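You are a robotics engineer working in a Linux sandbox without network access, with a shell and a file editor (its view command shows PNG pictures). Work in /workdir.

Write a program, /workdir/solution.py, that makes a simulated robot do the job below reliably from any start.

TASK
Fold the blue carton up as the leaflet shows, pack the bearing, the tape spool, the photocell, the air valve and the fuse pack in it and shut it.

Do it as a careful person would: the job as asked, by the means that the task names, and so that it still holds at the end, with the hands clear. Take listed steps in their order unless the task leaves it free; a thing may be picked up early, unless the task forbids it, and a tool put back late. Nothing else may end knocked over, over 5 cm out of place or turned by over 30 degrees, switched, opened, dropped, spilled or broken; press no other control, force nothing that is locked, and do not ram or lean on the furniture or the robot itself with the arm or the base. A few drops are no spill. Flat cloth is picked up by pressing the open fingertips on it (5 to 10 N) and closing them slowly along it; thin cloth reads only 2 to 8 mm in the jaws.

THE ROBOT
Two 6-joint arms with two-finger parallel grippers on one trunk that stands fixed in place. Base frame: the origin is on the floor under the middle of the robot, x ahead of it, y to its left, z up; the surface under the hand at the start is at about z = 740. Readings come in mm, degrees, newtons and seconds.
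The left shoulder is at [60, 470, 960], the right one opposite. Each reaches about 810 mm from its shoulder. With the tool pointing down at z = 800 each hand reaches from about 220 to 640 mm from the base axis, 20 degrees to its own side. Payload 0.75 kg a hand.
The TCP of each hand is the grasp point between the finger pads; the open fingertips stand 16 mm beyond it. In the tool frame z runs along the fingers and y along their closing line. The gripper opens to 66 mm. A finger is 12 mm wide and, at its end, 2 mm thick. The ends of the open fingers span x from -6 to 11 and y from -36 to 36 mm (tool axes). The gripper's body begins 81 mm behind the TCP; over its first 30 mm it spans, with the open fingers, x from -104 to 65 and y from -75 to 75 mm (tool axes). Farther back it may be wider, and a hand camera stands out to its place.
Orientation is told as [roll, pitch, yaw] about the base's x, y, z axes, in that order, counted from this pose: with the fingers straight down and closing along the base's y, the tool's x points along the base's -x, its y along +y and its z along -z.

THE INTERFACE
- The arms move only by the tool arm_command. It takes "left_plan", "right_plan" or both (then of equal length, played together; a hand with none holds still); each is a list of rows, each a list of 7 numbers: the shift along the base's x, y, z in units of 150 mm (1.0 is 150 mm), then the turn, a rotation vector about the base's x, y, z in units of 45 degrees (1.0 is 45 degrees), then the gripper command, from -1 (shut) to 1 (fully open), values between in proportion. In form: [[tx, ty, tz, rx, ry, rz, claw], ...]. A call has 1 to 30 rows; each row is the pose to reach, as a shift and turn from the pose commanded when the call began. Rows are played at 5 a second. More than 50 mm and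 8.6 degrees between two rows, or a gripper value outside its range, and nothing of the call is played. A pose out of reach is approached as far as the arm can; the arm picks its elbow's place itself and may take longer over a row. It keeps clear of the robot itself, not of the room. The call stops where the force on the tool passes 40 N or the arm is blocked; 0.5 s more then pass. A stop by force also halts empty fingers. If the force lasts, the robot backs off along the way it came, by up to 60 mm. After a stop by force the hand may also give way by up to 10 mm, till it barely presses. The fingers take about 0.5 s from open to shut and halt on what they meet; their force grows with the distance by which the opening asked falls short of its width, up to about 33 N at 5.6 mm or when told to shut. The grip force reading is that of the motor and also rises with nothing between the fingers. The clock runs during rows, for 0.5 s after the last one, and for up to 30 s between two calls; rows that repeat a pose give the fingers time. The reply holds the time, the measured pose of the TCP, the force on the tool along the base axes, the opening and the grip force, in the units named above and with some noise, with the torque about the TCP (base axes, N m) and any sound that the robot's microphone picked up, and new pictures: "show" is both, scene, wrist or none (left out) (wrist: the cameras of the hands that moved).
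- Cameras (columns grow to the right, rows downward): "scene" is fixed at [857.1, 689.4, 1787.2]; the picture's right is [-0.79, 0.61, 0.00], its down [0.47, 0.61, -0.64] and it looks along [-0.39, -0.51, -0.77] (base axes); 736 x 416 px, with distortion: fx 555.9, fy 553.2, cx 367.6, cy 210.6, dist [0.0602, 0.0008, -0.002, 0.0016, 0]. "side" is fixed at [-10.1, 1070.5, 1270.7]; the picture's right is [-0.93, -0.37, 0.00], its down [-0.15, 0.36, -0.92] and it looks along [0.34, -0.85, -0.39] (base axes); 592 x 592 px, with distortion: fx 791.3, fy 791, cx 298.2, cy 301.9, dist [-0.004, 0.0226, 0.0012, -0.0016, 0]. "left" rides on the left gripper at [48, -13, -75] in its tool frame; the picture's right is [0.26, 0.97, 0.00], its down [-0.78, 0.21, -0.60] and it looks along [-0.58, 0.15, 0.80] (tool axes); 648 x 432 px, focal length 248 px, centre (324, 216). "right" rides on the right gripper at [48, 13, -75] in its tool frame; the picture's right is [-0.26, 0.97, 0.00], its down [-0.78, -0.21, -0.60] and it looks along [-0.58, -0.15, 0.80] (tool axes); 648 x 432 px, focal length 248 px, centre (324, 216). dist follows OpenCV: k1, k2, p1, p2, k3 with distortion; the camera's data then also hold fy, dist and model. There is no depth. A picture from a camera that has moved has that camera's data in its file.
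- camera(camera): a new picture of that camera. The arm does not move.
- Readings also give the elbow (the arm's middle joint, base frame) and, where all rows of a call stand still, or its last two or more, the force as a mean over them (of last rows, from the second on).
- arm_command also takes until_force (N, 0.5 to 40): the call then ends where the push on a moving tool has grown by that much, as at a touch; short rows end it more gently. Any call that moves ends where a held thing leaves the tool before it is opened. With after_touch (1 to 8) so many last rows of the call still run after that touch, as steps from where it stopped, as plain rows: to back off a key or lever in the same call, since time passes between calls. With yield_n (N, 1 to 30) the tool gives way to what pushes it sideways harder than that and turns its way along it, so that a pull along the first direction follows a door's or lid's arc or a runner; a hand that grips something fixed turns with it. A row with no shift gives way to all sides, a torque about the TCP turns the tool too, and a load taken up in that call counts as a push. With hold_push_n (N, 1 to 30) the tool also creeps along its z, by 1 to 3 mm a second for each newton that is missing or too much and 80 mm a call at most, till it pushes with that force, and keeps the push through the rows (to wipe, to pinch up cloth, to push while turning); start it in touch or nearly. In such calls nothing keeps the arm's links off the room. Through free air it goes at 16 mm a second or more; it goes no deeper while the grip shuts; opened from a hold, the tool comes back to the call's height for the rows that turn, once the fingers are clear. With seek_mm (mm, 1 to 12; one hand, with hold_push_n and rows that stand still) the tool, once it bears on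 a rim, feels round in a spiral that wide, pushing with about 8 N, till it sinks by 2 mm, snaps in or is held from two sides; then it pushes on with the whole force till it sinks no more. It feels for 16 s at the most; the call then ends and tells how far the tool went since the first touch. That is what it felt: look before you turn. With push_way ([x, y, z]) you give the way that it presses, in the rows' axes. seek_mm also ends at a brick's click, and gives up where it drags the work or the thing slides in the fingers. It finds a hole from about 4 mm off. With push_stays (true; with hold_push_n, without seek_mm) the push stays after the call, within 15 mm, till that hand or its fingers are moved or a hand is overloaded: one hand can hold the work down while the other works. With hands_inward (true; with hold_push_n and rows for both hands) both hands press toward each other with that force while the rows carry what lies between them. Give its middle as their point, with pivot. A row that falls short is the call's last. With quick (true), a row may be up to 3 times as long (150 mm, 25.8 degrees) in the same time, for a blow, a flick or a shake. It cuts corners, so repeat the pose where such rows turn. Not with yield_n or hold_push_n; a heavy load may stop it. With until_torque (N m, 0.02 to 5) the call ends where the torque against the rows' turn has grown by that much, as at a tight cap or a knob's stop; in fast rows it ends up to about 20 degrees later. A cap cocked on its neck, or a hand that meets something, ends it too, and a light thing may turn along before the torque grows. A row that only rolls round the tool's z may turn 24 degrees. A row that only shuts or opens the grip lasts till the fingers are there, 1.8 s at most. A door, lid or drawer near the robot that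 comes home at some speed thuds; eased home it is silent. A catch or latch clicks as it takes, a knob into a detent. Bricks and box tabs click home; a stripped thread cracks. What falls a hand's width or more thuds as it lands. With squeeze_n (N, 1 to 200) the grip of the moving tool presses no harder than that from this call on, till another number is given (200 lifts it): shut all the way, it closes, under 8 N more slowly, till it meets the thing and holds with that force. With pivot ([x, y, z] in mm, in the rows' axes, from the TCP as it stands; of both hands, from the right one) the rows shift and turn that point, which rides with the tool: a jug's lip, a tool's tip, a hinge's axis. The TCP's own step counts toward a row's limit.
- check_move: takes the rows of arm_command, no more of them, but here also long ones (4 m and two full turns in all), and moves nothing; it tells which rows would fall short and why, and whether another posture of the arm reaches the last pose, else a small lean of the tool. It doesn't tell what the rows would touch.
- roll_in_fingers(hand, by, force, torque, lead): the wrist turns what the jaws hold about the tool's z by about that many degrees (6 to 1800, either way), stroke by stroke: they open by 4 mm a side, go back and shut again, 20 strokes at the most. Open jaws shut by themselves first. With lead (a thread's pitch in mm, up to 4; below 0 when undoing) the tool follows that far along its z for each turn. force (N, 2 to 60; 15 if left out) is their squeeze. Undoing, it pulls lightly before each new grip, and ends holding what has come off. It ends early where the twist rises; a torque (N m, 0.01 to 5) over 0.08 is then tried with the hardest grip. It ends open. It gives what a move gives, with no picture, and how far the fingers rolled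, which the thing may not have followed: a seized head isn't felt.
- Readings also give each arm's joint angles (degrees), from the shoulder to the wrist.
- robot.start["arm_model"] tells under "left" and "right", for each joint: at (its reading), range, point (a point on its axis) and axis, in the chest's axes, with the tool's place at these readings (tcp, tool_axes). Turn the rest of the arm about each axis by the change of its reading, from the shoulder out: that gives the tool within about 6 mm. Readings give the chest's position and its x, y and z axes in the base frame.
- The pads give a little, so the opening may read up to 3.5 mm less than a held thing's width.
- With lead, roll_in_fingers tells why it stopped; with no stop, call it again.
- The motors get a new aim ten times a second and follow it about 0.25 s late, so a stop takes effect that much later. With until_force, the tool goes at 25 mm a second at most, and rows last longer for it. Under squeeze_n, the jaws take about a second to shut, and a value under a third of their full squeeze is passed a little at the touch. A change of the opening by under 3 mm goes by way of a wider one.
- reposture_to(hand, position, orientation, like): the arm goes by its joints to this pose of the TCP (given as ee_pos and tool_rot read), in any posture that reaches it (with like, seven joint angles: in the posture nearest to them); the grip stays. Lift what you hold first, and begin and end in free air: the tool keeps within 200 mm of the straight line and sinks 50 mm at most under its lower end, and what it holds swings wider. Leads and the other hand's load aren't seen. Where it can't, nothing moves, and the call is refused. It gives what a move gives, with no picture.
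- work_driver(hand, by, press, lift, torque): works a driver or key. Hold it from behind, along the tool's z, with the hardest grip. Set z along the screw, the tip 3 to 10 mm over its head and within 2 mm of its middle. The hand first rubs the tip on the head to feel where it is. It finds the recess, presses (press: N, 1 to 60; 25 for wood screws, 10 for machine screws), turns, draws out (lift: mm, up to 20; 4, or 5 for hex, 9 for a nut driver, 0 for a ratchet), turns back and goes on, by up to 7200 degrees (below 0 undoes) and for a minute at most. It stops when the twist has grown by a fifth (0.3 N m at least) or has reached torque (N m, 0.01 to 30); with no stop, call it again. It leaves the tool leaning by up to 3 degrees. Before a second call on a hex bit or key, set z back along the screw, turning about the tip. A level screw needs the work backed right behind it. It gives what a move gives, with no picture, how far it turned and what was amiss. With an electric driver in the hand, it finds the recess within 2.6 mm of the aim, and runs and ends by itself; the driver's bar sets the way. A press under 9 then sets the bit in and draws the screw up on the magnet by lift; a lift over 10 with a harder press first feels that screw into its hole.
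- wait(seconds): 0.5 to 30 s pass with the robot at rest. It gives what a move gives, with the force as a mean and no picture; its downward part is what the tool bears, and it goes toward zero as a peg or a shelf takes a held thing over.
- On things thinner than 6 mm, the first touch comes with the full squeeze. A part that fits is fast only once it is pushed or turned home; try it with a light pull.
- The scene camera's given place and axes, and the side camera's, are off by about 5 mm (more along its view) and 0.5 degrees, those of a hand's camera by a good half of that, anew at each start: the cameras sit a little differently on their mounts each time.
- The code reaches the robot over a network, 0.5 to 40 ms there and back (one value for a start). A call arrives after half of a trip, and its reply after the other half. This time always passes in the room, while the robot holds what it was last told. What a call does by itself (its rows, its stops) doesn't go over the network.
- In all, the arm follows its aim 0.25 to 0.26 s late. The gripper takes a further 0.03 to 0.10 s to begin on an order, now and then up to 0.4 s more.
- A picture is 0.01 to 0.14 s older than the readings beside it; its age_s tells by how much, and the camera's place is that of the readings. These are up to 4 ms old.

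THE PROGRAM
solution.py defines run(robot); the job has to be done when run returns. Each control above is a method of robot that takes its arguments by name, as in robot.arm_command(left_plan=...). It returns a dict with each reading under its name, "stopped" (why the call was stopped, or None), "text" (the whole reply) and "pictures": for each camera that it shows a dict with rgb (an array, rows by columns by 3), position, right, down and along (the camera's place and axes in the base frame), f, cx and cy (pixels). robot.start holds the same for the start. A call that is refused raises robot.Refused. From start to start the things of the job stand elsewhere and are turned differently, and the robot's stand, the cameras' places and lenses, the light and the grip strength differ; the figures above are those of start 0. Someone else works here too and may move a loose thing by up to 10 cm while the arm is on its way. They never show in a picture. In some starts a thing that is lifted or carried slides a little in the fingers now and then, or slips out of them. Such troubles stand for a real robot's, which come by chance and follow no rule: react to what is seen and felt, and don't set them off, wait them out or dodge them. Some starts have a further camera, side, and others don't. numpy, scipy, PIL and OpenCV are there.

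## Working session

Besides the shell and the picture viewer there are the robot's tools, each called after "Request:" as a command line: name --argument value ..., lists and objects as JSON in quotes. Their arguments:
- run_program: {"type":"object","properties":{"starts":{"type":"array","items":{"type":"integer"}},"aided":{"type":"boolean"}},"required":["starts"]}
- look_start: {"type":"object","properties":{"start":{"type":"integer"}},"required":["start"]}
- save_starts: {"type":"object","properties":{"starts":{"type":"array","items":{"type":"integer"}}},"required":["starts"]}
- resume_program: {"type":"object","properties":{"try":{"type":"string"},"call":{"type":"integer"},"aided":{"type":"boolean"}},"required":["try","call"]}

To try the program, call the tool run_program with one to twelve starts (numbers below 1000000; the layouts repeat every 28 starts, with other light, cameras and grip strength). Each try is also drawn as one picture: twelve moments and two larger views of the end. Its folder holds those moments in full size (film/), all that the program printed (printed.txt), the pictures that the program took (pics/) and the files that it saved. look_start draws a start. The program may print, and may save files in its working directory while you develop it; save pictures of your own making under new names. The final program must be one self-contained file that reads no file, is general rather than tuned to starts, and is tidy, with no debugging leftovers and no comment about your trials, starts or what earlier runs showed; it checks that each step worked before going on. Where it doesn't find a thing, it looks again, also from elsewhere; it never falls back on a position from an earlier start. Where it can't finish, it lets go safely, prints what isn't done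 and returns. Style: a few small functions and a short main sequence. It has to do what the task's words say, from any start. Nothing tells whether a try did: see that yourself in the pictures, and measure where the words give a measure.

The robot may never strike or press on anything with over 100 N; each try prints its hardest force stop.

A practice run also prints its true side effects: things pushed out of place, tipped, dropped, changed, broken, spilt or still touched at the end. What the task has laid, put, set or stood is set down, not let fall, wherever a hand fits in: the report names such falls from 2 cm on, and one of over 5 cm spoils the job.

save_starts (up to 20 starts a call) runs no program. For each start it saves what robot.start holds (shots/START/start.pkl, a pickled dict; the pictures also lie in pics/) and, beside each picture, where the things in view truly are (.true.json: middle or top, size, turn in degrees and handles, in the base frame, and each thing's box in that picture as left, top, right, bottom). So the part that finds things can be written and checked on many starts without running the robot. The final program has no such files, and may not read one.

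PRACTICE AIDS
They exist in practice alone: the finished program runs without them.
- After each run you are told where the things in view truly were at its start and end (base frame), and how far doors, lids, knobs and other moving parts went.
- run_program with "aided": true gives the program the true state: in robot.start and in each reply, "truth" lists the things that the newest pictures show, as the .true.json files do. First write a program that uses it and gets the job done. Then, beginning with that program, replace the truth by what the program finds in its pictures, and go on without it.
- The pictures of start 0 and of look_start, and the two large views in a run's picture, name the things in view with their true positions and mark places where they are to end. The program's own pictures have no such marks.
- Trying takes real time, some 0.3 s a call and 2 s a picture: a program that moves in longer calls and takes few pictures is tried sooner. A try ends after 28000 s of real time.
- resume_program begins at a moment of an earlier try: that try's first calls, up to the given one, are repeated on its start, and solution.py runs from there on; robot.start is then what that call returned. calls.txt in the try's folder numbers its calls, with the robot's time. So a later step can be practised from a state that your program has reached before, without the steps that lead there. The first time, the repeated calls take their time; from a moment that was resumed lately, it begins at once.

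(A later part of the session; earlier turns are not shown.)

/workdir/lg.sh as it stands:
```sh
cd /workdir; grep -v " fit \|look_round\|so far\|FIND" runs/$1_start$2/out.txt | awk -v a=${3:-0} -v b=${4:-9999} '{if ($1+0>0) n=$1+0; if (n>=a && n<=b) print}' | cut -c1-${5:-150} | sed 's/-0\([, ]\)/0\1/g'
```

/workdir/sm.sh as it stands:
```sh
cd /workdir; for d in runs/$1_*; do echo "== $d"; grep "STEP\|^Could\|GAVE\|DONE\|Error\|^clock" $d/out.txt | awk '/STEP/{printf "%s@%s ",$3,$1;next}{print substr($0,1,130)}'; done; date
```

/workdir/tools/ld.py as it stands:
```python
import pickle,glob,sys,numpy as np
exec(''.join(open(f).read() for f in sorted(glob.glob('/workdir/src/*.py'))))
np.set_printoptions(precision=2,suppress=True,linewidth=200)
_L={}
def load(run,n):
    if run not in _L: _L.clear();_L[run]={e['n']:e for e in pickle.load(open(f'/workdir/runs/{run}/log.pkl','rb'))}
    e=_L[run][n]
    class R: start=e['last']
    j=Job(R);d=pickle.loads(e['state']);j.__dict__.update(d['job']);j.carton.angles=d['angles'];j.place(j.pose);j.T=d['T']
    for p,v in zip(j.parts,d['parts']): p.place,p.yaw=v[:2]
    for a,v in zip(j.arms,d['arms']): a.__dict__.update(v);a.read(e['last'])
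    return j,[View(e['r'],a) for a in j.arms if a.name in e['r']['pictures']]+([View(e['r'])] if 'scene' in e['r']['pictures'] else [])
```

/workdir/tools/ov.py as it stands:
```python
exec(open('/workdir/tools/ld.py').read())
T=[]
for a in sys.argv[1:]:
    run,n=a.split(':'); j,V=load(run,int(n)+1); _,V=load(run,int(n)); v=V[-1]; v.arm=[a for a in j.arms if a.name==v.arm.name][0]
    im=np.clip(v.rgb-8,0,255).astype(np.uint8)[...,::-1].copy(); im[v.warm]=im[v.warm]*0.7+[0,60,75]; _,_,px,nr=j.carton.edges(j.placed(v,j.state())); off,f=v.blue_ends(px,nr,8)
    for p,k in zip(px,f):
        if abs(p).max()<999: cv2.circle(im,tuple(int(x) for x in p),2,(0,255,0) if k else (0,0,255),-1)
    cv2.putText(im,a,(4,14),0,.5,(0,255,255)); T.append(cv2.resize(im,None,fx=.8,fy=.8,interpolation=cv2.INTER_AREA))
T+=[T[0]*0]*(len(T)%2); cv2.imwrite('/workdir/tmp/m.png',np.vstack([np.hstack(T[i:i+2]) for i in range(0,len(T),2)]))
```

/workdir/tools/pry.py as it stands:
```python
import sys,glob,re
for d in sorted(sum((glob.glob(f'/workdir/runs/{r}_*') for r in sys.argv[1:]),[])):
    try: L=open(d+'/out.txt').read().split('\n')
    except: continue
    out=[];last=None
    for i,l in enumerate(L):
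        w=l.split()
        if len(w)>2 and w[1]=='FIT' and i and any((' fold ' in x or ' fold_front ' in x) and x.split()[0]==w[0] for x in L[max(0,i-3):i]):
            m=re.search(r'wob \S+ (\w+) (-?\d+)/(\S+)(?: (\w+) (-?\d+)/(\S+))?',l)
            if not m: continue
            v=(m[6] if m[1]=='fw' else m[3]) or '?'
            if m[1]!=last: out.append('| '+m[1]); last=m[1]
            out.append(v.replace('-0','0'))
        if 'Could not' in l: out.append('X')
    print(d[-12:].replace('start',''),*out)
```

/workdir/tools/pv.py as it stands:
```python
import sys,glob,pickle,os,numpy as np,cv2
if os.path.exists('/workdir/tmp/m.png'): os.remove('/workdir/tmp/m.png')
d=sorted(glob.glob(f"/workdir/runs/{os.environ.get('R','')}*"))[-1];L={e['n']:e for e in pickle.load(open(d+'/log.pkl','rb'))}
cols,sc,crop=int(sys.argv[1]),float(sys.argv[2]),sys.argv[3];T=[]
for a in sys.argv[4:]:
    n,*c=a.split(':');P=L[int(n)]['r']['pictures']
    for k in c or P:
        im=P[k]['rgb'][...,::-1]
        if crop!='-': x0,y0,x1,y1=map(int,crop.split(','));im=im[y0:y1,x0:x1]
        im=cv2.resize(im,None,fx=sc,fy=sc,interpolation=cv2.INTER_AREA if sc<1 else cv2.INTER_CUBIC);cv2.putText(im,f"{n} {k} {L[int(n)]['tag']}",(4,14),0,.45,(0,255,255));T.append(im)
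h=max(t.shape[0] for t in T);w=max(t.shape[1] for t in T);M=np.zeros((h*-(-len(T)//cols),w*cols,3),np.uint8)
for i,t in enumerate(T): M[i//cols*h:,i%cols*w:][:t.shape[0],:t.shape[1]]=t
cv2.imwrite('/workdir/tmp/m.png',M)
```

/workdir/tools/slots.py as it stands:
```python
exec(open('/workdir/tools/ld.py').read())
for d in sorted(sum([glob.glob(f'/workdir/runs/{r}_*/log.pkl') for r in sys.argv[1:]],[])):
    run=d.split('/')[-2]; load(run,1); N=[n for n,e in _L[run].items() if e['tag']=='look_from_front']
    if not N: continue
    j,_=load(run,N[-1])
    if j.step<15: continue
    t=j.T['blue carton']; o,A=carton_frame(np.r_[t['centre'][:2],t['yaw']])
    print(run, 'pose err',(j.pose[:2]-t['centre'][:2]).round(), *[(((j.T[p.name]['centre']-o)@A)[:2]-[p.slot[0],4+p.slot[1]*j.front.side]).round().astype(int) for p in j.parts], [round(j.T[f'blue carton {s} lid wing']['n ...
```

Request:
run_program --starts '[164,165,166,167,168,169]' --aided true

```text
start 164: the program ran to its end; ended at 917 s after 285 calls; force stops 0; side effects: none; picture: runs/103_start164/film.png
truly, at the start (base frame, mm): blue carton middle [432.0, 118.0, 741.0], turned 164.0 degrees; bearing middle [377.0, 334.0, 749.0], turned -120.0 degrees; blue carton inside top [432.0, 116.0, 743.0], turned 164.0 degrees; tape spool middle [573.0, 344.0, 749.0], turned -109.0 degrees; photocell middle [468.0, 381.0, 749.0], turned 130.0 degrees; air valve middle [655.0, -229.0, 750.0], turned -108.0 degrees; fuse pack middle [285.0, -251.0, 749.0], turned -6.0 degrees; blue carton right front ear middle [347.0, 255.0, 741.0], turned to -0.0 degrees (shut 90.0, open 0.0); blue carton inner wall middle [477.0, 272.0, 741.0], turned to 0.0 degrees (shut 90.0, open 0.0); blue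 carton wall top middle [470.0, 246.0, 741.0], turned to -0.0 degrees (shut 90.0, open 0.0); blue carton front wall middle [462.0, 219.0, 741.0], turned to -0.0 degrees (shut 90.0, open 0.0); blue carton right side middle [316.0, 152.0, 741.0], turned to 0.0 degrees (shut 90.0, open 0.0); blue carton right lid wing middle [267.0, -52.0, 741.0], turned to 0.0 degrees (shut 90.0, open 0.0); blue carton lid middle [374.0, -80.0, 741.0], turned to 0.0 degrees (shut 90.0, open 0.0); blue carton right back ear middle [287.0, 51.0, 741.0], turned to 0.0 degrees (shut 90.0, open 0.0); blue carton lid flap middle [347.0, -172.0, 741.0], turned to 0.0 degrees (shut 90.0, open 0.0)
truly, at the end (base frame, mm): blue carton middle [395.0, 76.0, 741.0], turned -179.0 degrees; bearing middle [397.0, 103.0, 752.0], turned 82.0 degrees; blue carton inside top [395.0, 75.0, 743.0], turned -179.0 degrees; tape spool middle [450.0, 95.0, 752.0], turned -109.0 degrees; photocell middle [338.0, 106.0, 752.0], turned -87.0 degrees; air valve middle [435.0, 41.0, 753.0], turned 2.0 degrees; fuse pack middle [355.0, 42.0, 752.0], turned -177.0 degrees; blue carton wall top middle [394.0, 155.0, 790.0], turned to 80.3 degrees (shut 90.0, open 0.0); blue carton front wall middle [394.0, 158.0, 766.0], turned to 89.5 degrees (shut 90.0, open 0.0); blue carton inner wall middle [394.0, 151.0, 767.0], turned to 98.8 degrees (shut 90.0, open 0.0); blue carton lid flap middle [394.0, 147.0, 763.0], turned to 84.8 degrees (shut 90.0, open 0.0); blue carton right front ear middle [326.0, 153.0, 766.0], turned to 89.6 degrees (shut 90.0, open 0.0); blue carton left front ear middle [461.0, 156.0, 765.0], turned to 89.6 degrees (shut 90.0, open 0.0); blue carton lid middle [395.0, 69.0, 786.0], turned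 to 94.9 degrees (shut 90.0, open 0.0); blue carton right side middle [299.0, 74.0, 766.0], turned to 89.7 degrees (shut 90.0, open 0.0); blue carton right lid wing middle [303.0, 70.0, 768.0], turned to 89.2 degrees (shut 90.0, open 0.0)
truly, parts that move: blue carton right front ear turns from 90 (shut) to 0 (open) degrees: -0 at the start, -78.4 to 169.6 on the way, 89.6 at the end; blue carton inner wall turns from 90 (shut) to 0 (open) degrees: 0 at the start, 0 to 111 on the way, 98.8 at the end; blue carton wall top turns from 90 (shut) to 0 (open) degrees: -0 at the start, -0.1 to 80.4 on the way, 80.3 at the end; blue carton front wall turns from 90 (shut) to 0 (open) degrees: -0 at the start, -0 to 90.4 on the way, 89.5 at the end; blue carton right side turns from 90 (shut) to 0 (open) degrees: 0 at the start, 0 to 161 on the way, 89.7 at the end; blue carton right lid wing turns from 90 (shut) to 0 (open) degrees: 0 at the start, 0 to 172 on the way, 89.2 at the end; blue carton lid turns from 90 (shut) to 0 (open) degrees: 0 at the start, -0.2 to 94.9 on the way, 94.9 at the end; blue carton right back ear turns from 90 (shut) to 0 (open) degrees: 0 at the start, -75.9 to 172 on the way, 90.1 at the end

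start 165: the program ran to its end; ended at 747 s after 249 calls; force stops 1, the hardest at 40 N; side effects: none; picture: runs/103_start165/film.png
truly, at the start (base frame, mm): blue carton middle [382.0, -17.0, 741.0], turned -169.0 degrees; bearing middle [273.0, 243.0, 749.0], turned 19.0 degrees; blue carton inside top [382.0, -19.0, 743.0], turned -169.0 degrees; tape spool middle [342.0, 379.0, 749.0], turned -180.0 degrees; photocell middle [604.0, 255.0, 749.0], turned -156.0 degrees; air valve middle [552.0, -391.0, 750.0], turned -36.0 degrees; fuse pack middle [295.0, -384.0, 749.0], turned 106.0 degrees; blue carton inner wall middle [352.0, 140.0, 741.0], turned to 0.0 degrees (shut 90.0, open 0.0); blue carton wall top middle [357.0, 114.0, 741.0], turned to -0.0 degrees (shut 90.0, open 0.0); blue carton front wall middle [362.0, 87.0, 741.0], turned to -0.0 degrees (shut 90.0, open 0.0); blue carton right back ear middle [283.0, -143.0, 741.0], turned to 0.0 degrees (shut 90.0, open 0.0); blue carton back wall middle [401.0, -121.0, 741.0], turned to -0.0 degrees (shut 90.0, open 0.0); blue carton left front ear middle [480.0, 111.0, 741.0], turned to -0.0 degrees (shut 90.0, open 0.0); blue carton right side middle [263.0, -39.0, 741.0], turned to 0.0 degrees (shut 90.0, open 0.0); blue carton right lid wing middle [312.0, -243.0, 741.0], turned to 0.0 degrees (shut 90.0, open 0.0); blue carton lid middle [420.0, -220.0, 741.0], turned to 0.0 degrees (shut 90.0, open 0.0)
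truly, at the end (base frame, mm): blue carton middle [405.0, 76.0, 741.0], turned -178.0 degrees; bearing middle [409.0, 98.0, 752.0], turned -116.0 degrees; blue carton inside top [405.0, 74.0, 743.0], turned -178.0 degrees; tape spool middle [460.0, 96.0, 752.0], turned 2.0 degrees; photocell middle [350.0, 109.0, 752.0], turned 91.0 degrees; air valve middle [446.0, 42.0, 753.0], turned 1.0 degrees; fuse pack middle [366.0, 40.0, 752.0], turned -180.0 degrees; blue carton wall top middle [403.0, 154.0, 790.0], turned to 86.5 degrees (shut 90.0, open 0.0); blue carton front wall middle [403.0, 158.0, 766.0], turned to 89.4 degrees (shut 90.0, open 0.0); blue carton inner wall middle [403.0, 151.0, 766.0], turned to 92.6 degrees (shut 90.0, open 0.0); blue carton lid flap middle [403.0, 146.0, 763.0], turned to 84.8 degrees (shut 90.0, open 0.0); blue carton right front ear middle [336.0, 153.0, 766.0], turned to 89.6 degrees (shut 90.0, open 0.0); blue carton left front ear middle [471.0, 156.0, 766.0], turned to 89.6 degrees (shut 90.0, open 0.0); blue carton lid middle [406.0, 69.0, 786.0], turned to 94.9 degrees (shut 90.0, open 0.0); blue carton right side middle [309.0, 73.0, 766.0], turned to 89.7 degrees (shut 90.0, open 0.0); blue carton right lid wing middle [313.0, 69.0, 768.0], turned to 89.5 degrees (shut 90.0, open 0.0)
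truly, parts that move: blue carton inner wall turns from 90 (shut) to 0 (open) degrees: 0 at the start, 0 to 111.5 on the way, 92.6 at the end; blue carton wall top turns from 90 (shut) to 0 (open) degrees: -0 at the start, -0 to 88.5 on the way, 86.5 at the end; blue carton front wall turns from 90 (shut) to 0 (open) degrees: -0 at the start, -0.1 to 90.6 on the way, 89.4 at the end; blue carton right back ear turns from 90 (shut) to 0 (open) degrees: 0 at the start, -77.3 to 172 on the way, 90.6 at the end; blue carton back wall turns from 90 (shut) to 0 (open) degrees: -0 at the start, -2.4 to 90.6 on the way, 87.5 at the end; blue carton left front ear turns from 90 (shut) to 0 (open) degrees: -0 at the start, -64.9 to 165.6 on the way, 89.6 at the end; blue carton right side turns from 90 (shut) to 0 (open) degrees: 0 at the start, 0 to 161.2 on the way, 89.7 at the end; blue carton right lid wing turns from 90 (shut) to 0 (open) degrees: 0 at the start, 0 to 172 on the way, 89.5 at the end

start 166: the program ran to its end; ended at 788 s after 269 calls; force stops 1, the hardest at 40 N; side effects: none; picture: runs/103_start166/film.png
truly, at the start (base frame, mm): blue carton middle [495.0, -214.0, 741.0], turned 22.0 degrees; bearing middle [328.0, 162.0, 749.0], turned -136.0 degrees; blue carton inside top [494.0, -212.0, 743.0], turned 22.0 degrees; tape spool middle [601.0, 71.0, 749.0], turned -102.0 degrees; photocell middle [551.0, 229.0, 749.0], turned 78.0 degrees; air valve middle [312.0, -373.0, 750.0], turned 26.0 degrees; fuse pack middle [380.0, -460.0, 749.0], turned 135.0 degrees; blue carton lid flap middle [383.0, 67.0, 741.0], turned to 0.0 degrees (shut 90.0, open 0.0); blue carton left side middle [382.0, -258.0, 741.0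], turned to 0.0 degrees (shut 90.0, open 0.0); blue carton left front ear middle [422.0, -358.0, 741.0], turned to -0.0 degrees (shut 90.0, open 0.0); blue carton lid middle [419.0, -22.0, 741.0], turned to 0.0 degrees (shut 90.0, open 0.0); blue carton left lid wing middle [315.0, -60.0, 741.0], turned to 0.0 degrees (shut 90.0, open 0.0); blue carton left back ear middle [344.0, -161.0, 741.0], turned to 0.0 degrees (shut 90.0, open 0.0); blue carton right lid wing middle [520.0, 21.0, 741.0], turned to 0.0 degrees (shut 90.0, open 0.0); blue carton front wall middle [534.0, -312.0, 741.0], turned to -0.0 degrees (shut 90.0, open 0.0); blue carton wall top middle [544.0, -338.0, 741.0], turned to -0.0 degrees (shut 90.0, open 0.0)
truly, at the end (base frame, mm): blue carton middle [396.0, -83.0, 741.0], turned 1.0 degrees; bearing middle [400.0, -54.0, 752.0], turned 64.0 degrees; blue carton inside top [396.0, -82.0, 743.0], turned 1.0 degrees; tape spool middle [451.0, -56.0, 752.0], turned 34.0 degrees; photocell middle [342.0, -45.0, 752.0], turned 90.0 degrees; air valve middle [437.0, -116.0, 753.0], turned -179.0 degrees; fuse pack middle [357.0, -116.0, 752.0], turned 1.0 degrees; blue carton wall top middle [398.0, -162.0, 789.0], turned to 94.2 degrees (shut 90.0, open 0.0); blue carton front wall middle [398.0, -165.0, 766.0], turned to 89.4 degrees (shut 90.0, open 0.0); blue carton inner wall middle [398.0, -158.0, 765.0], turned to 84.9 degrees (shut 90.0, open 0.0); blue carton lid flap middle [398.0, -153.0, 764.0], turned to 85.0 degrees (shut 90.0, open 0.0); blue carton left front ear middle [331.0, -163.0, 766.0], turned to 89.6 degrees (shut 90.0, open 0.0); blue carton right front ear middle [465.0, -160.0, 766.0], turned to 89.6 degrees (shut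 90.0, open 0.0); blue carton lid middle [396.0, -76.0, 787.0], turned to 94.7 degrees (shut 90.0, open 0.0); blue carton left side middle [300.0, -85.0, 766.0], turned to 89.7 degrees (shut 90.0, open 0.0); blue carton left lid wing middle [304.0, -81.0, 768.0], turned to 89.5 degrees (shut 90.0, open 0.0)
truly, parts that move: blue carton lid flap turns from 90 (shut) to 0 (open) degrees: 0 at the start, 0 to 132.8 on the way, 85 at the end; blue carton left side turns from 90 (shut) to 0 (open) degrees: 0 at the start, 0 to 161 on the way, 89.7 at the end; blue carton left front ear turns from 90 (shut) to 0 (open) degrees: -0 at the start, -78.7 to 169.7 on the way, 89.6 at the end; blue carton lid turns from 90 (shut) to 0 (open) degrees: 0 at the start, -0.2 to 94.9 on the way, 94.7 at the end; blue carton left lid wing turns from 90 (shut) to 0 (open) degrees: 0 at the start, 0 to 172 on the way, 89.5 at the end; blue carton left back ear turns from 90 (shut) to 0 (open) degrees: 0 at the start, -78.7 to 172 on the way, 90.3 at the end; blue carton right lid wing turns from 90 (shut) to 0 (open) degrees: 0 at the start, 0 to 172 on the way, 89.8 at the end; blue carton front wall turns from 90 (shut) to 0 (open) degrees: -0 at the start, -0.1 to 90.5 on the way, 89.4 at the end

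start 167: the program ran to its end; ended at 823 s after 271 calls; force stops 1, the hardest at 40 N; side effects: none; picture: runs/103_start167/film.png
truly, at the start (base frame, mm): blue carton middle [415.0, 121.0, 741.0], turned -172.0 degrees; bearing middle [291.0, 333.0, 749.0], turned 12.0 degrees; blue carton inside top [415.0, 119.0, 743.0], turned -172.0 degrees; tape spool middle [348.0, 459.0, 749.0], turned -111.0 degrees; photocell middle [483.0, 406.0, 749.0], turned 145.0 degrees; air valve middle [315.0, -281.0, 750.0], turned -108.0 degrees; fuse pack middle [475.0, -258.0, 749.0], turned -84.0 degrees; blue carton right back ear middle [311.0, -1.0, 741.0], turned to 0.0 degrees (shut 90.0, open 0.0); blue carton right lid wing middle [336.0, -103.0, 741.0], turned to 0.0 degrees (shut 90.0, open 0.0); blue carton right side middle [295.0, 103.0, 741.0], turned to 0.0 degrees (shut 90.0, open 0.0); blue carton back wall middle [430.0, 16.0, 741.0], turned to -0.0 degrees (shut 90.0, open 0.0); blue carton lid middle [445.0, -83.0, 741.0], turned to 0.0 degrees (shut 90.0, open 0.0); blue carton right front ear middle [280.0, 209.0, 741.0], turned to -0.0 degrees (shut 90.0, open 0.0); blue carton inner wall middle [391.0, 279.0, 741.0], turned to 0.0 degrees (shut 90.0, open 0.0); blue carton lid flap middle [459.0, -178.0, 741.0], turned to 0.0 degrees (shut 90.0, open 0.0); blue carton wall top middle [395.0, 252.0, 741.0], turned to -0.0 degrees (shut 90.0, open 0.0)
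truly, at the end (base frame, mm): blue carton middle [402.0, 80.0, 741.0], turned -178.0 degrees; bearing middle [405.0, 102.0, 752.0], turned -136.0 degrees; blue carton inside top [402.0, 79.0, 743.0], turned -178.0 degrees; tape spool middle [460.0, 101.0, 752.0], turned 59.0 degrees; photocell middle [345.0, 111.0, 752.0], turned -83.0 degrees; air valve middle [444.0, 45.0, 753.0], turned 0.0 degrees; fuse pack middle [363.0, 44.0, 752.0], turned 1.0 degrees; blue carton wall top middle [399.0, 159.0, 789.0], turned to 94.2 degrees (shut 90.0, open 0.0); blue carton front wall middle [399.0, 162.0, 766.0], turned to 89.4 degrees (shut 90.0, open 0.0); blue carton inner wall middle [399.0, 155.0, 765.0], turned to 84.9 degrees (shut 90.0, open 0.0); blue carton lid flap middle [399.0, 150.0, 763.0], turned to 84.7 degrees (shut 90.0, open 0.0); blue carton right front ear middle [331.0, 156.0, 766.0], turned to 89.6 degrees (shut 90.0, open 0.0); blue carton left front ear middle [466.0, 162.0, 766.0], turned to 89.6 degrees (shut 90.0, open 0.0); blue carton lid middle [402.0, 73.0, 786.0], turned to 94.9 degrees (shut 90.0, open 0.0); blue carton right side middle [306.0, 76.0, 766.0], turned to 89.8 degrees (shut 90.0, open 0.0); blue carton right lid wing middle [310.0, 72.0, 768.0], turned to 88.2 degrees (shut 90.0, open 0.0)
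truly, parts that move: blue carton right back ear turns from 90 (shut) to 0 (open) degrees: 0 at the start, -78.8 to 172 on the way, 89.4 at the end; blue carton right lid wing turns from 90 (shut) to 0 (open) degrees: 0 at the start, 0 to 172 on the way, 88.2 at the end; blue carton right side turns from 90 (shut) to 0 (open) degrees: 0 at the start, 0 to 161.1 on the way, 89.8 at the end; blue carton back wall turns from 90 (shut) to 0 (open) degrees: -0 at the start, -2.3 to 90.6 on the way, 87.5 at the end; blue carton lid turns from 90 (shut) to 0 (open) degrees: 0 at the start, -0.5 to 95 on the way, 94.9 at the end; blue carton right front ear turns from 90 (shut) to 0 (open) degrees: -0 at the start, -78.9 to 170.8 on the way, 89.6 at the end; blue carton inner wall turns from 90 (shut) to 0 (open) degrees: 0 at the start, -0.1 to 109.7 on the way, 84.9 at the end; blue carton lid flap turns from 90 (shut) to 0 (open) degrees: 0 at the start, 0 to 130.8 on the way, 84.7 at the end

start 168: the program ran to its end; ended at 831 s after 282 calls; force stops 1, the hardest at 42 N; side effects: none; picture: runs/103_start168/film.png
truly, at the start (base frame, mm): blue carton middle [452.0, 34.0, 741.0], turned 154.0 degrees; bearing middle [345.0, 330.0, 749.0], turned 102.0 degrees; blue carton inside top [451.0, 32.0, 743.0], turned 154.0 degrees; tape spool middle [496.0, 270.0, 749.0], turned -50.0 degrees; photocell middle [323.0, 240.0, 749.0], turned 54.0 degrees; air valve middle [385.0, -416.0, 750.0], turned -106.0 degrees; fuse pack middle [590.0, -228.0, 749.0], turned 32.0 degrees; blue carton right front ear middle [392.0, 183.0, 741.0], turned to -0.0 degrees (shut 90.0, open 0.0); blue carton wall top middle [511.0, 153.0, 741.0],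 turned to -0.0 degrees (shut 90.0, open 0.0); blue carton front wall middle [499.0, 128.0, 741.0], turned to -0.0 degrees (shut 90.0, open 0.0); blue carton right side middle [344.0, 87.0, 741.0], turned to 0.0 degrees (shut 90.0, open 0.0); blue carton inner wall middle [523.0, 177.0, 741.0], turned to 0.0 degrees (shut 90.0, open 0.0); blue carton lid middle [360.0, -151.0, 741.0], turned to 0.0 degrees (shut 90.0, open 0.0); blue carton right lid wing middle [260.0, -105.0, 741.0], turned to 0.0 degrees (shut 90.0, open 0.0); blue carton back wall middle [405.0, -61.0, 741.0], turned to -0.0 degrees (shut 90.0, open 0.0); blue carton right back ear middle [297.0, -7.0, 741.0], turned to 0.0 degrees (shut 90.0, open 0.0)
truly, at the end (base frame, mm): blue carton middle [402.0, 78.0, 741.0], turned -177.0 degrees; bearing middle [405.0, 102.0, 752.0], turned -49.0 degrees; blue carton inside top [402.0, 77.0, 743.0], turned -177.0 degrees; tape spool middle [462.0, 103.0, 752.0], turned -36.0 degrees; photocell middle [352.0, 115.0, 752.0], turned 92.0 degrees; air valve middle [444.0, 45.0, 753.0], turned 4.0 degrees; fuse pack middle [361.0, 46.0, 752.0], turned -178.0 degrees; blue carton wall top middle [398.0, 157.0, 789.0], turned to 94.2 degrees (shut 90.0, open 0.0); blue carton front wall middle [398.0, 160.0, 766.0], turned to 89.4 degrees (shut 90.0, open 0.0); blue carton inner wall middle [398.0, 153.0, 765.0], turned to 84.9 degrees (shut 90.0, open 0.0); blue carton lid flap middle [398.0, 148.0, 766.0], turned to 85.7 degrees (shut 90.0, open 0.0); blue carton right front ear middle [331.0, 153.0, 765.0], turned to 89.6 degrees (shut 90.0, open 0.0); blue carton left front ear middle [465.0, 160.0, 766.0], turned to 89.6 degrees (shut 90.0, open 0.0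); blue carton lid middle [402.0, 71.0, 788.0], turned to 94.0 degrees (shut 90.0, open 0.0); blue carton right side middle [306.0, 73.0, 766.0], turned to 91.2 degrees (shut 90.0, open 0.0); blue carton right lid wing middle [310.0, 69.0, 769.0], turned to 89.4 degrees (shut 90.0, open 0.0)
truly, parts that move: blue carton right front ear turns from 90 (shut) to 0 (open) degrees: -0 at the start, -78.9 to 169.1 on the way, 89.6 at the end; blue carton wall top turns from 90 (shut) to 0 (open) degrees: -0 at the start, -0.1 to 94.9 on the way, 94.2 at the end; blue carton front wall turns from 90 (shut) to 0 (open) degrees: -0 at the start, -0.1 to 90.4 on the way, 89.4 at the end; blue carton right side turns from 90 (shut) to 0 (open) degrees: 0 at the start, 0 to 161.3 on the way, 91.2 at the end; blue carton inner wall turns from 90 (shut) to 0 (open) degrees: 0 at the start, 0 to 108 on the way, 84.9 at the end; blue carton lid turns from 90 (shut) to 0 (open) degrees: 0 at the start, -0.5 to 95 on the way, 94 at the end; blue carton right lid wing turns from 90 (shut) to 0 (open) degrees: 0 at the start, 0 to 172 on the way, 89.4 at the end; blue carton back wall turns from 90 (shut) to 0 (open) degrees: -0 at the start, -2.4 to 90.6 on the way, 89.3 at the end

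start 169: the program ran to its end; ended at 715 s after 246 calls; force stops 0; side effects: none; picture: runs/103_start169/film.png
truly, at the start (base frame, mm): blue carton middle [382.0, -70.0, 741.0], turned -166.0 degrees; bearing middle [324.0, 228.0, 749.0], turned 43.0 degrees; blue carton inside top [383.0, -72.0, 743.0], turned -166.0 degrees; tape spool middle [611.0, 108.0, 749.0], turned 43.0 degrees; photocell middle [422.0, 236.0, 749.0], turned 140.0 degrees; air valve middle [491.0, -444.0, 750.0], turned -60.0 degrees; fuse pack middle [595.0, -356.0, 749.0], turned -17.0 degrees; blue carton back wall middle [408.0, -173.0, 741.0], turned to -0.0 degrees (shut 90.0, open 0.0); blue carton right back ear middle [291.0, -202.0, 741.0], turned to 0.0 degrees (shut 90.0, open 0.0); blue carton inner wall middle [343.0, 85.0, 741.0], turned to 0.0 degrees (shut 90.0, open 0.0); blue carton lid middle [433.0, -270.0, 741.0], turned to 0.0 degrees (shut 90.0, open 0.0); blue carton wall top middle [350.0, 59.0, 741.0], turned to -0.0 degrees (shut 90.0, open 0.0); blue carton right lid wing middle [326.0, -300.0, 741.0], turned to 0.0 degrees (shut 90.0, open 0.0); blue carton front wall middle [356.0, 32.0, 741.0], turned to -0.0 degrees (shut 90.0, open 0.0); blue carton right side middle [265.0, -100.0, 741.0], turned to 0.0 degrees (shut 90.0, open 0.0); blue carton left front ear middle [473.0, 63.0, 741.0], turned to -0.0 degrees (shut 90.0, open 0.0)
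truly, at the end (base frame, mm): blue carton middle [411.0, 82.0, 741.0], turned 178.0 degrees; bearing middle [413.0, 102.0, 752.0], turned -126.0 degrees; blue carton inside top [411.0, 80.0, 743.0], turned 178.0 degrees; tape spool middle [467.0, 99.0, 752.0], turned 11.0 degrees; photocell middle [361.0, 116.0, 752.0], turned -93.0 degrees; air valve middle [451.0, 42.0, 753.0], turned 178.0 degrees; fuse pack middle [373.0, 48.0, 752.0], turned -3.0 degrees; blue carton wall top middle [414.0, 160.0, 789.0], turned to 93.7 degrees (shut 90.0, open 0.0); blue carton front wall middle [414.0, 163.0, 766.0], turned to 89.4 degrees (shut 90.0, open 0.0); blue carton inner wall middle [414.0, 156.0, 765.0], turned to 85.4 degrees (shut 90.0, open 0.0); blue carton lid flap middle [414.0, 152.0, 768.0], turned to 86.2 degrees (shut 90.0, open 0.0); blue carton right front ear middle [347.0, 163.0, 766.0], turned to 89.6 degrees (shut 90.0, open 0.0); blue carton left front ear middle [481.0, 157.0, 766.0], turned to 89.6 degrees (shut 90.0, open 0.0); blue carton lid middle [411.0, 75.0, 788.0], turned to 93.4 degrees (shut 90.0, open 0.0); blue carton right side middle [314.0, 85.0, 766.0], turned to 89.6 degrees (shut 90.0, open 0.0); blue carton right lid wing middle [318.0, 81.0, 770.0], turned to 88.3 degrees (shut 90.0, open 0.0)
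truly, parts that move: blue carton back wall turns from 90 (shut) to 0 (open) degrees: -0 at the start, -2.4 to 90.6 on the way, 89.6 at the end; blue carton right back ear turns from 90 (shut) to 0 (open) degrees: 0 at the start, -71.1 to 172 on the way, 90.2 at the end; blue carton inner wall turns from 90 (shut) to 0 (open) degrees: 0 at the start, 0 to 108.1 on the way, 85.4 at the end; blue carton lid turns from 90 (shut) to 0 (open) degrees: 0 at the start, -0.2 to 94.9 on the way, 93.4 at the end; blue carton wall top turns from 90 (shut) to 0 (open) degrees: -0 at the start, -0 to 94.8 on the way, 93.7 at the end; blue carton right lid wing turns from 90 (shut) to 0 (open) degrees: 0 at the start, 0 to 172 on the way, 88.3 at the end; blue carton front wall turns from 90 (shut) to 0 (open) degrees: -0 at the start, -0.1 to 90.5 on the way, 89.4 at the end; blue carton right side turns from 90 (shut) to 0 (open) degrees: 0 at the start, 0 to 158.9 on the way, 89.6 at the end
```

```bash
cd /workdir && sh sm.sh 103; python3 tools/pry.py 103; python3 tools/slots.py 103
```

```text
== runs/103_start164
0@0 Could not clear room for the blank: the air valve is not to be seen
1@32 2@36 3@78 4@88 5@103 Could not fold the front wall over them: the carton is not as it was expected
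6@154 7@157 8@183 9@203 10@208 11@220 12@232 13@244 14@257 15@271 DONE
clock 916.6
== runs/103_start165
0@0 1@14 2@18 3@60 4@69 5@79 Could not fold the front wall over them: stopped in row 13 (right hand): the force on the tool passed its limit at 40 N (the readi
6@119 7@122 8@148 9@168 10@173 11@186 12@198 13@210 14@222 15@235 DONE
clock 747.1
== runs/103_start166
0@0 1@27 2@32 3@74 4@84 5@94 6@115 7@118 Could not fold the lid's wings: stopped in row 8 (right hand): the force on the tool passed its limit at 40 N (the readings are fr
8@166 9@186 10@191 11@204 12@217 13@230 14@242 15@255 DONE
clock 788.0
== runs/103_start167
0@0 1@20 2@24 3@66 4@76 5@92 Could not fold the front wall over them: stopped in row 13 (right hand): the force on the tool passed its limit at 40 N (the readi
6@129 7@132 8@158 9@178 10@183 11@195 12@207 13@219 Could not pack the air valve: the air valve is not to be seen
14@245 15@257 DONE
clock 823.4
== runs/103_start168
0@0 Could not clear room for the blank: the photocell is not in the fingers
1@39 2@43 3@85 4@95 5@110 6@131 7@134 Could not fold the lid's wings: stopped in row 7 (right hand): the force on the tool passed its limit at 42 N (the readings are fr
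8@181 9@201 10@206 11@218 12@230 13@242 14@255 15@268 DONE
clock 830.8
== runs/103_start169
0@0 1@26 2@30 3@74 4@84 5@93 6@117 7@120 8@146 9@166 10@171 11@183 12@195 13@207 14@220 15@232 DONE
clock 715.2
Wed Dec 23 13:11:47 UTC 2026
103_164 X | ns 0 12 92 | fs 0 19 88 | fw 0 7 79 X 79 | nw 1 12 90 | fw ? ? ? | l 0 0 8
103_165 | ns 0 15 93 | fs 0 20 89 | fw 0 4 X 17 | nw 0 13 90 | fw ? ? ? | l 0 14 7
103_166 | ns 0 16 92 | fs 0 18 88 | fw 0 6 9 | nw 0 X 0 3 35 90 | fw ? ? ? | l 0 0 8
103_167 | ns 0 18 92 | fs 0 19 89 | fw 0 4 X 27 | nw 0 16 90 | fw ? ? ? | l 0 15 8 X
103_168 X | ns 0 17 92 | fs 0 19 89 | fw 0 7 10 | nw 0 X 0 8 29 91 | fw ? ? ? | l 0 0 8
103_169 | ns 0 8 42 87 | fs 0 18 88 | fw 0 5 7 | nw 0 11 90 | fw ? ? ? | l 0 0 8
103_start164 pose err [5. 5.] [-7 -3] [-1  2] [ 0 -7] [-1 -6] [ 1 -6] [90, 90]
103_start165 pose err [ 3. -1.] [-9  2] [-1  1] [ -4 -11] [-1 -7] [ 0 -5] [90, 90]
103_start166 pose err [0. 1.] [-9 -2] [-1 -1] [-3  9] [0 1] [0 1] [90, 90]
103_start167 pose err [5. 0.] [-8  2] [-4  0] [ -1 -10] [-2 -6] [ 1 -5] [90, 90]
103_start168 pose err [ 5. -0.] [-11  -1] [-8 -2] [-11 -16] [-2 -6] [  1 -10] [91, 90]
103_start169 pose err [-2. -2.] [-7  2] [-1  0] [ -5 -10] [-2 -5] [-4 -5] [90, 90]
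```

```bash
cd /workdir && sh lg.sh 103 164 103 154 170; echo; sh lg.sh 103 165 79 92 170; echo; sh lg.sh 103 167 98 104 170; echo; sh lg.sh 103 166 121 126 170;  sh lg.sh 103 168 138 142 170
```

```text
103 fold_ear l 69,-123,77 e -1,1,1 F 4,-4,2 w66/0 [394, 5, 741, 179, 0] rfe=88 rs=74
103 FIT l ok (200, 179) pose 401,9,180 err 7,4,1 wob 0,0,0 ns 77/74 nfe 89/88
103 STEP 5 fold the front wall over them 310.8
104 fold_front l 0,-200,80 e 0,0,0 F 6,-5,1 w66/0
104 FIT l ok (104, 99) pose 401,10,180 err 7,5,1 wob 0,0,0 fw -0/0 wt -2/-0
105 touch r 1,38,4 e 1,-2,0 F 4,4,25 w0/26 l 0,-188,1 e 0,0,0 F 1,0,9 w28/0
106 engage r 1,38,4 e 0,-2,0 F 2,13,25 w0/26 l 3,-182,1 e 3,1,0 F 8,-20,8 w31/7
107 sweep r 1,38,4 e 0,-2,0 F 1,6,24 w0/26 l 2,-161,43 e 1,-1,0 F 1,-10,2 w30/3 iw=31 wt=26
108 fold_front r 1,38,4 e 1,-2,0 F -1,1,24 w0/26 l 1,-200,80 e 1,0,0 F 6,-3,0 w66/0 iw=10 wt=7
108 FIT l ok (102, 98) pose 402,9,180 err 8,4,1 wob 0,0,0 fw -0/0 wt 14/7
109 right_sides r 3,37,4 e 1,-3,0 F 4,2,24 w0/26 l -97,-29,37 e 0,1,1 F -14,9,-5 w66/0
110 right_sides r 3,37,4 e 1,-3,0 F -2,-1,23 w0/26 l 97,-31,36 e 0,-1,0 F 8,-8,3 w66/0
111 look_from_front r 2,37,4 e 1,-3,0 F -2,0,25 w0/26 l -1,-121,90 e -1,-1,0 F 5,-6,1 w66/0 rs=92 ls=89
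111 FIT l ok (171, 154) pose 403,10,180 err 9,5,1 wob 0,0,0 ns 92/92 fs 89/89
112 latch_wall r 3,37,4 e  F 1,2,24 w0/26 l -41,-127,77 e  F 2,-2,-6 w66/0
113 latch_wall r 3,37,4 e  F 3,4,24 w0/26 l -44,-140,64 e  F 6,-4,3 w40/0
114 latch_wall r 2,38,3 e 0,-2,0 F 3,1,25 w0/26 l -45,-78,14 e  F -5,7,3 w9/32
115 latch_wall r 2,38,3 e 0,-2,0 F 1,1,24 w0/26 l -45,-77,13 e 0,1,5 F -5,8,1 w8/31 [395, 5, 741, 178, 0] lfe=90 iw=104 fw=90 wt=77
116 hold r 69,-70,92 e 1,0,-1 F 3,12,1 w0/26
117 hold r 69,-64,37 e 1,6,-15 F -2,-2,11 w0/26
118 latch_wall r 68,-60,31 e 0,10,-21 F -3,-5,15 w0/26 l -47,-78,14 e -2,0,6 F -3,5,1 w10/3 [397, 6, 749, 178, 4] rfe=90 iw=101 rs=88
119 latch_wall r 66,-58,28 e -2,12,-24 F -1,-1,18 w0/25 l -46,-76,16 e -1,2,8 F -2,1,0 w9/12 [395, 4, 750, 177, 5] wt=79
120 latch_wall r 66,-56,27 e -2,14,-25 F -2,-2,20 w0/26 l -46,-75,17 e -1,3,9 F -5,5,0 w9/12 [394, 3, 750, 177, 5]
121 latch_wall r 84,60,90 e -1,0,0 F -2,-8,-3 w0/26 [391, 4, 746, 177, 2]
122 hold_base l 0,-230,131 e 0,0,1 F -6,3,1 w66/0
123 hold r 1,40,45 e 1,0,0 F -1,0,2 w0/26
124 hold r 1,40,4 e 1,0,0 F 6,8,20 w0/25
125 fold_front l 0,-199,80 e 0,1,0 F 5,-3,3 w66/0 [391, 5, 741, 177, 0] iw=100
125 FIT l ok (150, 84) pose 401,9,178 err 10,4,1 wob 0,0,0 fw 59/90 wt -0/79
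126 right_sides r -2,38,4 e 1,-1,-1 F 4,3,20 w0/26 l -95,-28,36 e 2,2,0 F -14,8,-6 w66/0
127 right_sides r -2,38,4 e 0,-2,-1 F 1,4,20 w0/26 l 99,-31,35 e 2,-1,-1 F 9,-8,4 w66/0
128 look_from_front r -2,38,4 e 0,-2,-1 F 4,4,19 w0/26 l 0,-121,90 e 0,-1,0 F 7,-6,0 w66/0 [391, 6, 741, 178, 0] ls=92 rs=92
128 FIT l BAD (125, 1) pose 401,9,178 err 10,3,0 wob 0,-1,0 ns 76/92 fs 92/92
Could not fold the front wall over them: the carton is not as it was expected
129 let_go l 0,-130,160 e 0,0,0 F 1,0,-4 w66/0
130 let_go r -3,82,120 e 1,0,0 F 1,0,-5 w9/0
139 hold_base l 0,-229,130 e 0,1,0 F 0,0,2 w66/0
140 hold r 1,39,45 e 1,-1,0 F -1,0,3 w0/26
141 hold r 1,39,4 e 1,-1,0 F 4,6,20 w0/26
142 fold_front l 0,-200,80 e 0,0,0 F 6,-3,2 w66/0
142 FIT l ok (93, 75) pose 397,11,179 err 6,4,1 wob 0,0,0 fw 56/90 wt 107/79
143 right_sides r 1,38,5 e 1,-2,0 F 4,3,18 w0/26 l -96,-29,35 e 1,1,-1 F -14,9,-6 w66/0
144 right_sides r 1,38,5 e 1,-2,0 F 2,4,20 w0/26 l 98,-31,35 e 1,-1,-1 F 9,-8,3 w66/0
145 look_from_front r 1,38,5 e 1,-2,0 F 5,5,21 w0/26 l 0,-121,90 e 0,-1,0 F 7,-6,1 w66/0 [391, 9, 741, 179, 0]
145 FIT l ok (162, 117) pose 397,11,179 err 6,2,0 wob 0,0,0 ns 93/92 fs 92/92
146 latch_wall r 1,37,4 e  F -1,2,20 w0/26 l -42,-124,80 e  F 0,1,-6 w66/0
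147 latch_wall r 1,37,4 e  F 1,1,17 w0/26 l -43,-137,64 e  F 6,-3,2 w40/0
148 latch_wall r 0,37,4 e 0,-2,0 F 2,1,20 w0/26 l -47,-80,7 e  F -9,11,-4 w9/28
148    !! heard: click, click
149 latch_wall r 0,37,4 e -1,-2,0 F 1,0,18 w0/26 l -47,-80,7 e -2,-2,-1 F -11,12,-6 w8/26 [393, 9, 741, 178, 0] wt=80
150 hold r 69,-70,94 e 1,0,1 F 3,11,0 w0/26
151 hold r 69,-64,37 e 1,6,-15 F -3,-6,10 w0/25
152 latch_wall r 67,-62,35 e -1,8,-17 F -4,-8,17 w0/25 l -46,-81,8 e -1,-3,0 F -2,1,1 w10/1 [393, 10, 742, 178, 0]
153 latch_wall r 85,59,91 e 0,-1,1 F -3,-8,-3 w0/26
154 look_from_front l 0,-120,91 e 0,0,1 F 5,-4,1 w66/0 [393, 10, 741, 178, 0]
154 FIT l ok (310, 283) pose 399,14,179 err 6,4,1 wob 0,0,-0
154 STEP 6 pull the tray forward 551.3

79 fold_ear l 68,-124,77 e -2,1,1 F 3,-3,1 w66/0 [403, 3, 741, 180, 0] rfe=91 rs=75
79 FIT l ok (203, 191) pose 404,1,179 err 1,-2,-1 wob 0,0,-1 ns 77/75 nfe 92/91
79 STEP 5 fold the front wall over them 224.7
80 fold_front l 0,-199,80 e 0,1,0 F 7,-3,2 w66/0
80 FIT l ok (114, 114) pose 406,1,179 err 3,-2,-1 wob 0,0,0 fw -0/0 wt -2/-0
81 touch r 1,41,5 e -1,0,0 F 3,5,26 w0/26 l -1,-189,2 e -1,0,1 F -1,-1,12 w29/0
82 engage r 0,40,5 e -1,-1,0 F 3,12,25 w0/26 l 2,-182,2 e 2,0,0 F 7,-21,8 w31/6
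83 sweep r 0,40,5 e -1,-1,0 F 3,10,27 w0/25 l 2,-159,45 e 1,2,1 F 1,-9,2 w30/3 iw=42 wt=19
84 fold_front r 0,40,5 e -1,-1,0 F 2,5,26 w0/26 l 0,-200,79 e 0,0,-1 F 4,-3,0 w66/0 [404, 3, 741, 180, 0] iw=17 wt=4
84 FIT l ok (110, 108) pose 406,1,179 err 2,-2,-1 wob 0,0,0 fw -1/0 wt 19/4
85 right_sides r 1,40,5 e -1,-1,0 F 4,4,26 w0/26 l -95,-27,37 e 2,3,1 F -16,9,-7 w66/1
86 right_sides r 1,40,5 e -1,-1,0 F -2,0,22 w0/26 l 98,-31,36 e 1,-1,0 F 8,-8,2 w66/0
87 look_from_front r 1,40,5 e -1,-1,0 F 0,1,25 w0/25 l 0,-120,90 e 0,0,0 F 7,-6,0 w66/0 rs=92 ls=90
87 FIT l ok (170, 152) pose 405,1,179 err 1,-2,-1 wob 0,0,-1 ns 92/92 fs 90/90
88 latch_wall r 0,40,4 e  F 2,6,23 w0/25 l -41,-127,75 e  F 2,-2,-7 w66/0
89 latch_wall r 0,40,4 e  F 1,3,25 w0/25 l -45,-147,64 e  F 6,-4,3 w32/0
90 latch_wall r 0,39,5 e -1,-2,2 F 0,-1,1 w0/0 l -44,-72,48 e  F -2,1,4 w24/6
90    !! stopped in row 13 (right hand): the force on the tool passed its limit at 40 N (the readings are from after the stop); the commanded pose is now the measured one
Could not fold the front wall over them: stopped in row 13 (right hand): the force on the tool passed its limit at 40 N (the readings are from after the stop); the comman
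91 let_go l -38,-122,114 e 3,-1,-5 F 0,1,-6 w34/0
92 let_go r 1,87,115 e 1,2,-5 F 0,0,-5 w10/0

98 right_sides r -4,36,6 e -1,-3,2 F 1,2,27 w0/26 l -95,-26,35 e 2,4,-1 F -14,9,-5 w66/0
99 right_sides r -4,36,6 e -1,-3,2 F 0,2,24 w0/26 l 99,-32,37 e 2,-2,1 F 9,-7,2 w66/0
100 look_from_front r -4,36,6 e -1,-3,2 F 1,3,25 w0/26 l -1,-121,90 e -1,-1,0 F 7,-6,0 w66/0 ls=90 rs=92
100 FIT l ok (168, 147) pose 402,10,180 err 4,-3,0 wob 0,0,0 ns 93/92 fs 90/90
101 latch_wall r -5,37,5 e  F 1,2,26 w0/26 l -41,-127,76 e  F 1,-2,-8 w66/0
102 latch_wall r -5,36,5 e  F 4,3,25 w0/26 l -44,-146,64 e  F 6,-4,3 w32/0
103 latch_wall r -4,37,5 e -1,-3,2 F 4,3,3 w14/0 l -45,-73,48 e  F -1,-1,5 w23/5
103    !! stopped in row 13 (right hand): the force on the tool passed its limit at 40 N (the readings are from after the stop); the commanded pose is now the measured on
Could not fold the front wall over them: stopped in row 13 (right hand): the force on the tool passed its limit at 40 N (the readings are from after the stop); the comman
104 let_go l -40,-124,117 e 2,-2,-3 F 0,1,-5 w32/0

121 fold l 81,254,90 e 0,0,0 F 0,-1,4 w66/0 [400, -74, 741, 0, 0]
122 fold l 137,254,72 e -1,0,0 F -5,-3,-3 w66/0
122 FIT l ok (147, 144) pose 401,-74,0 err 1,0,0 wob 0,0,0 nw 0/0
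123 touch r 0,204,2 e -1,-1,-1 F 3,-6,27 w0/26 l 138,255,0 e 0,1,-1 F 4,6,14 w66/1
124 engage r 0,204,2 e -1,0,-1 F -9,-5,28 w0/25 l 131,257,0 e -1,3,0 F 21,6,6 w66/2
125 sweep r -2,204,3 e -3,0,0 F 1,-1,0 w0/0 l 124,260,11 e 4,5,-17 F -1,-1,2 w66/0 [395, -74, 742, -3, 0]
125    !! stopped in row 8 (right hand): the force on the tool passed its limit at 40 N (the readings are from after the stop); the commanded pose is now the measured one
Could not fold the lid's wings: stopped in row 8 (right hand): the force on the tool passed its limit at 40 N (the readings are from after the stop); the commanded pose i
126 let_go l 136,299,116 e 3,2,-3 F 0,-1,-4 w66/0
138 fold r 137,255,72 e 0,1,0 F -6,-3,-4 w66/0
138 FIT r ok (168, 163) pose 402,74,181 err 4,-1,1 wob 0,0,0 nw -0/0
139 touch r 140,257,-3 e 2,3,-4 F 2,2,3 w66/0 l 0,204,3 e 0,0,-2 F 4,-6,27 w0/24
140 engage r 134,258,-2 e 2,4,1 F 1,1,0 w66/0 l 0,204,4 e 0,1,-1 F 1,-1,2 w0/24
140    !! stopped in row 7 (right hand): the force on the tool passed its limit at 42 N (the readings are from after the stop); the commanded pose is now the measured one
Could not fold the lid's wings: stopped in row 7 (right hand): the force on the tool passed its limit at 42 N (the readings are from after the stop); the commanded pose i
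141 let_go l 8,154,116 e 0,-2,-5 F 0,1,-6 w10/0
142 let_go r 140,297,118 e -1,0,-2 F 1,-1,-4 w66/0
```

```bash
cd /workdir && for d in runs/09[2-7]* runs/103*; do echo -n "${d:5}: "; awk '/latch_wall.* w(8|9|10)\/(2|3)[0-9]/ && !p {last=$0} /heard: click/ {printf "CLICK%d ", NF-3} / hold . [67][0-9],-[5-8][0-9],[2-6][0-9] / {n=split(last,a," "); for(i=1;i<=n;i++) if(a[i]~/^-4[0-9],-[78]/) printf "pinch %s ", a[i]; printf "press %s e %s | ", $4,$6}' $d/out.txt; echo; done | grep press
```

```text
092_start113: CLICK2 pinch -46,-77,14 press 68,-72,53 e 0,-2,1 | 
092_start114: pinch -43,-78,6 press 68,-69,52 e -0,1,-0 | CLICK2 
092_start117: CLICK2 pinch -46,-77,14 press 68,-71,52 e 0,-1,-0 | 
092_start124: CLICK2 pinch -46,-78,14 press 67,-71,53 e -1,-1,1 | 
092_start137: pinch -46,-77,13 press 68,-71,53 e -0,-1,1 | CLICK2 
093_start139: CLICK2 pinch -46,-77,13 press 69,-71,52 e 1,-1,-0 | 
093_start150: CLICK2 pinch -45,-75,14 press 69,-70,52 e 1,0,-0 | 
093_start153: CLICK2 pinch -45,-77,14 press 68,-70,53 e -0,-0,1 | 
093_start163: pinch -46,-78,12 press 68,-71,52 e 0,-1,0 | CLICK2 
095_start140: press 69,-71,52 e 1,-1,0 | CLICK2 
095_start143: CLICK2 pinch -46,-76,13 press 67,-70,52 e -1,-0,0 | 
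095_start144: CLICK2 pinch -46,-77,14 press 69,-71,51 e 1,-1,-1 | 
095_start153: CLICK2 pinch -46,-77,13 press 68,-72,53 e 0,-2,1 | 
096_start138: CLICK2 pinch -47,-78,13 press 70,-71,52 e 2,-1,0 | 
096_start146: CLICK2 pinch -47,-77,14 press 68,-72,52 e -0,-2,0 | 
096_start148: CLICK2 pinch -46,-78,15 press 69,-73,53 e 1,-3,1 | 
096_start151: CLICK2 pinch -47,-77,11 press 69,-70,51 e 1,-0,-1 | 
096_start154: CLICK2 pinch -46,-76,13 press 68,-71,53 e -0,-1,1 | 
096_start155: pinch -46,-77,13 press 69,-70,52 e 1,-0,0 | CLICK2 
097_start156: pinch -47,-77,13 press 68,-70,52 e -0,0,0 | CLICK2 
097_start157: CLICK2 pinch -47,-77,12 press 69,-70,53 e 1,-0,1 | 
097_start158: pinch -46,-78,11 press 68,-70,52 e -0,0,-0 | CLICK2 
097_start159: CLICK2 pinch -46,-77,11 press 69,-70,53 e 1,0,1 | 
097_start160: CLICK2 pinch -46,-76,14 press 68,-70,51 e 0,0,-1 | 
103_start164: pinch -45,-77,13 press 69,-64,37 e 1,6,-15 | CLICK2 pinch -47,-80,7 press 69,-64,37 e 1,6,-15 | 
103_start165: pinch -45,-76,11 press 68,-70,53 e -0,-0,1 | CLICK2 
103_start166: pinch -45,-78,14 press 68,-70,52 e 0,-0,-0 | CLICK2 
103_start167: pinch -45,-77,13 press 68,-71,53 e -0,-1,1 | CLICK2 
103_start168: CLICK2 pinch -46,-77,12 press 68,-70,53 e -0,0,1 | 
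103_start169: CLICK2 pinch -46,-77,13 press 66,-70,52 e -2,-0,0 | 
```

```bash
cd /workdir && grep "FIT" runs/103_start164/out.txt | awk '$1>36 && $1<190 {printf "%s%s %s(%s) ", $1,$3,$10,$12}'; echo; grep -n "CLICK\|click" runs/103_start166/out.txt; R=103_start164 python3 tools/pv.py 2 0.8 - 118 152; cp tmp/m.png tmp/m1.png; python3 tools/ov.py 103_start164:149 103_start164:152
```

```text
41r 5,11,-1(0,-0,0) 46r 5,12,-1(-0,0,0) 57r 6,12,-1(-0,-0,0) 62r 5,10,-0(0,0,-0) 67r 5,9,-0(0,0,-0) 78r 7,9,1(-0,0,0) 82r 7,9,0(-0,-0,-1) 84r 7,9,1(-0,-0,-0) 85r 8,10,0(-0,-0,-0) 88r 8,9,0(0,0,-0) 92l 10,8,-0(-0,0,-1) 94l 10,6,0(-0,0,-1) 97l 8,7,1(0,0,0) 101l 8,5,1(-0,0,-0) 103l 7,4,1(-0,0,-0) 104l 7,5,1(-0,-0,-0) 108l 8,4,1(-0,0,0) 111l 9,5,1(-0,-0,-0) 125l 10,4,1(0,0,0) 128l 10,3,0(-0,-1,-0) 142l 6,4,1(0,-0,0) 145l 6,2,0(-0,0,-0) 154l 6,4,1(-0,-0,-0) 157l 5,5,1(0,0,-0) 161r 5,6,0(-0,-0,-0) 166r 8,5,-0(0,0,-1) 171r 7,5,-1(0,0,-0) 173r 8,4,-1(-0,0,-0) 178r 7,4,-0(-0,0,-0) 183r 5,5,0(-0,0,-0) 188r 7,4,-0(-0,0,-0) 
167:113    !! heard: click, click
```

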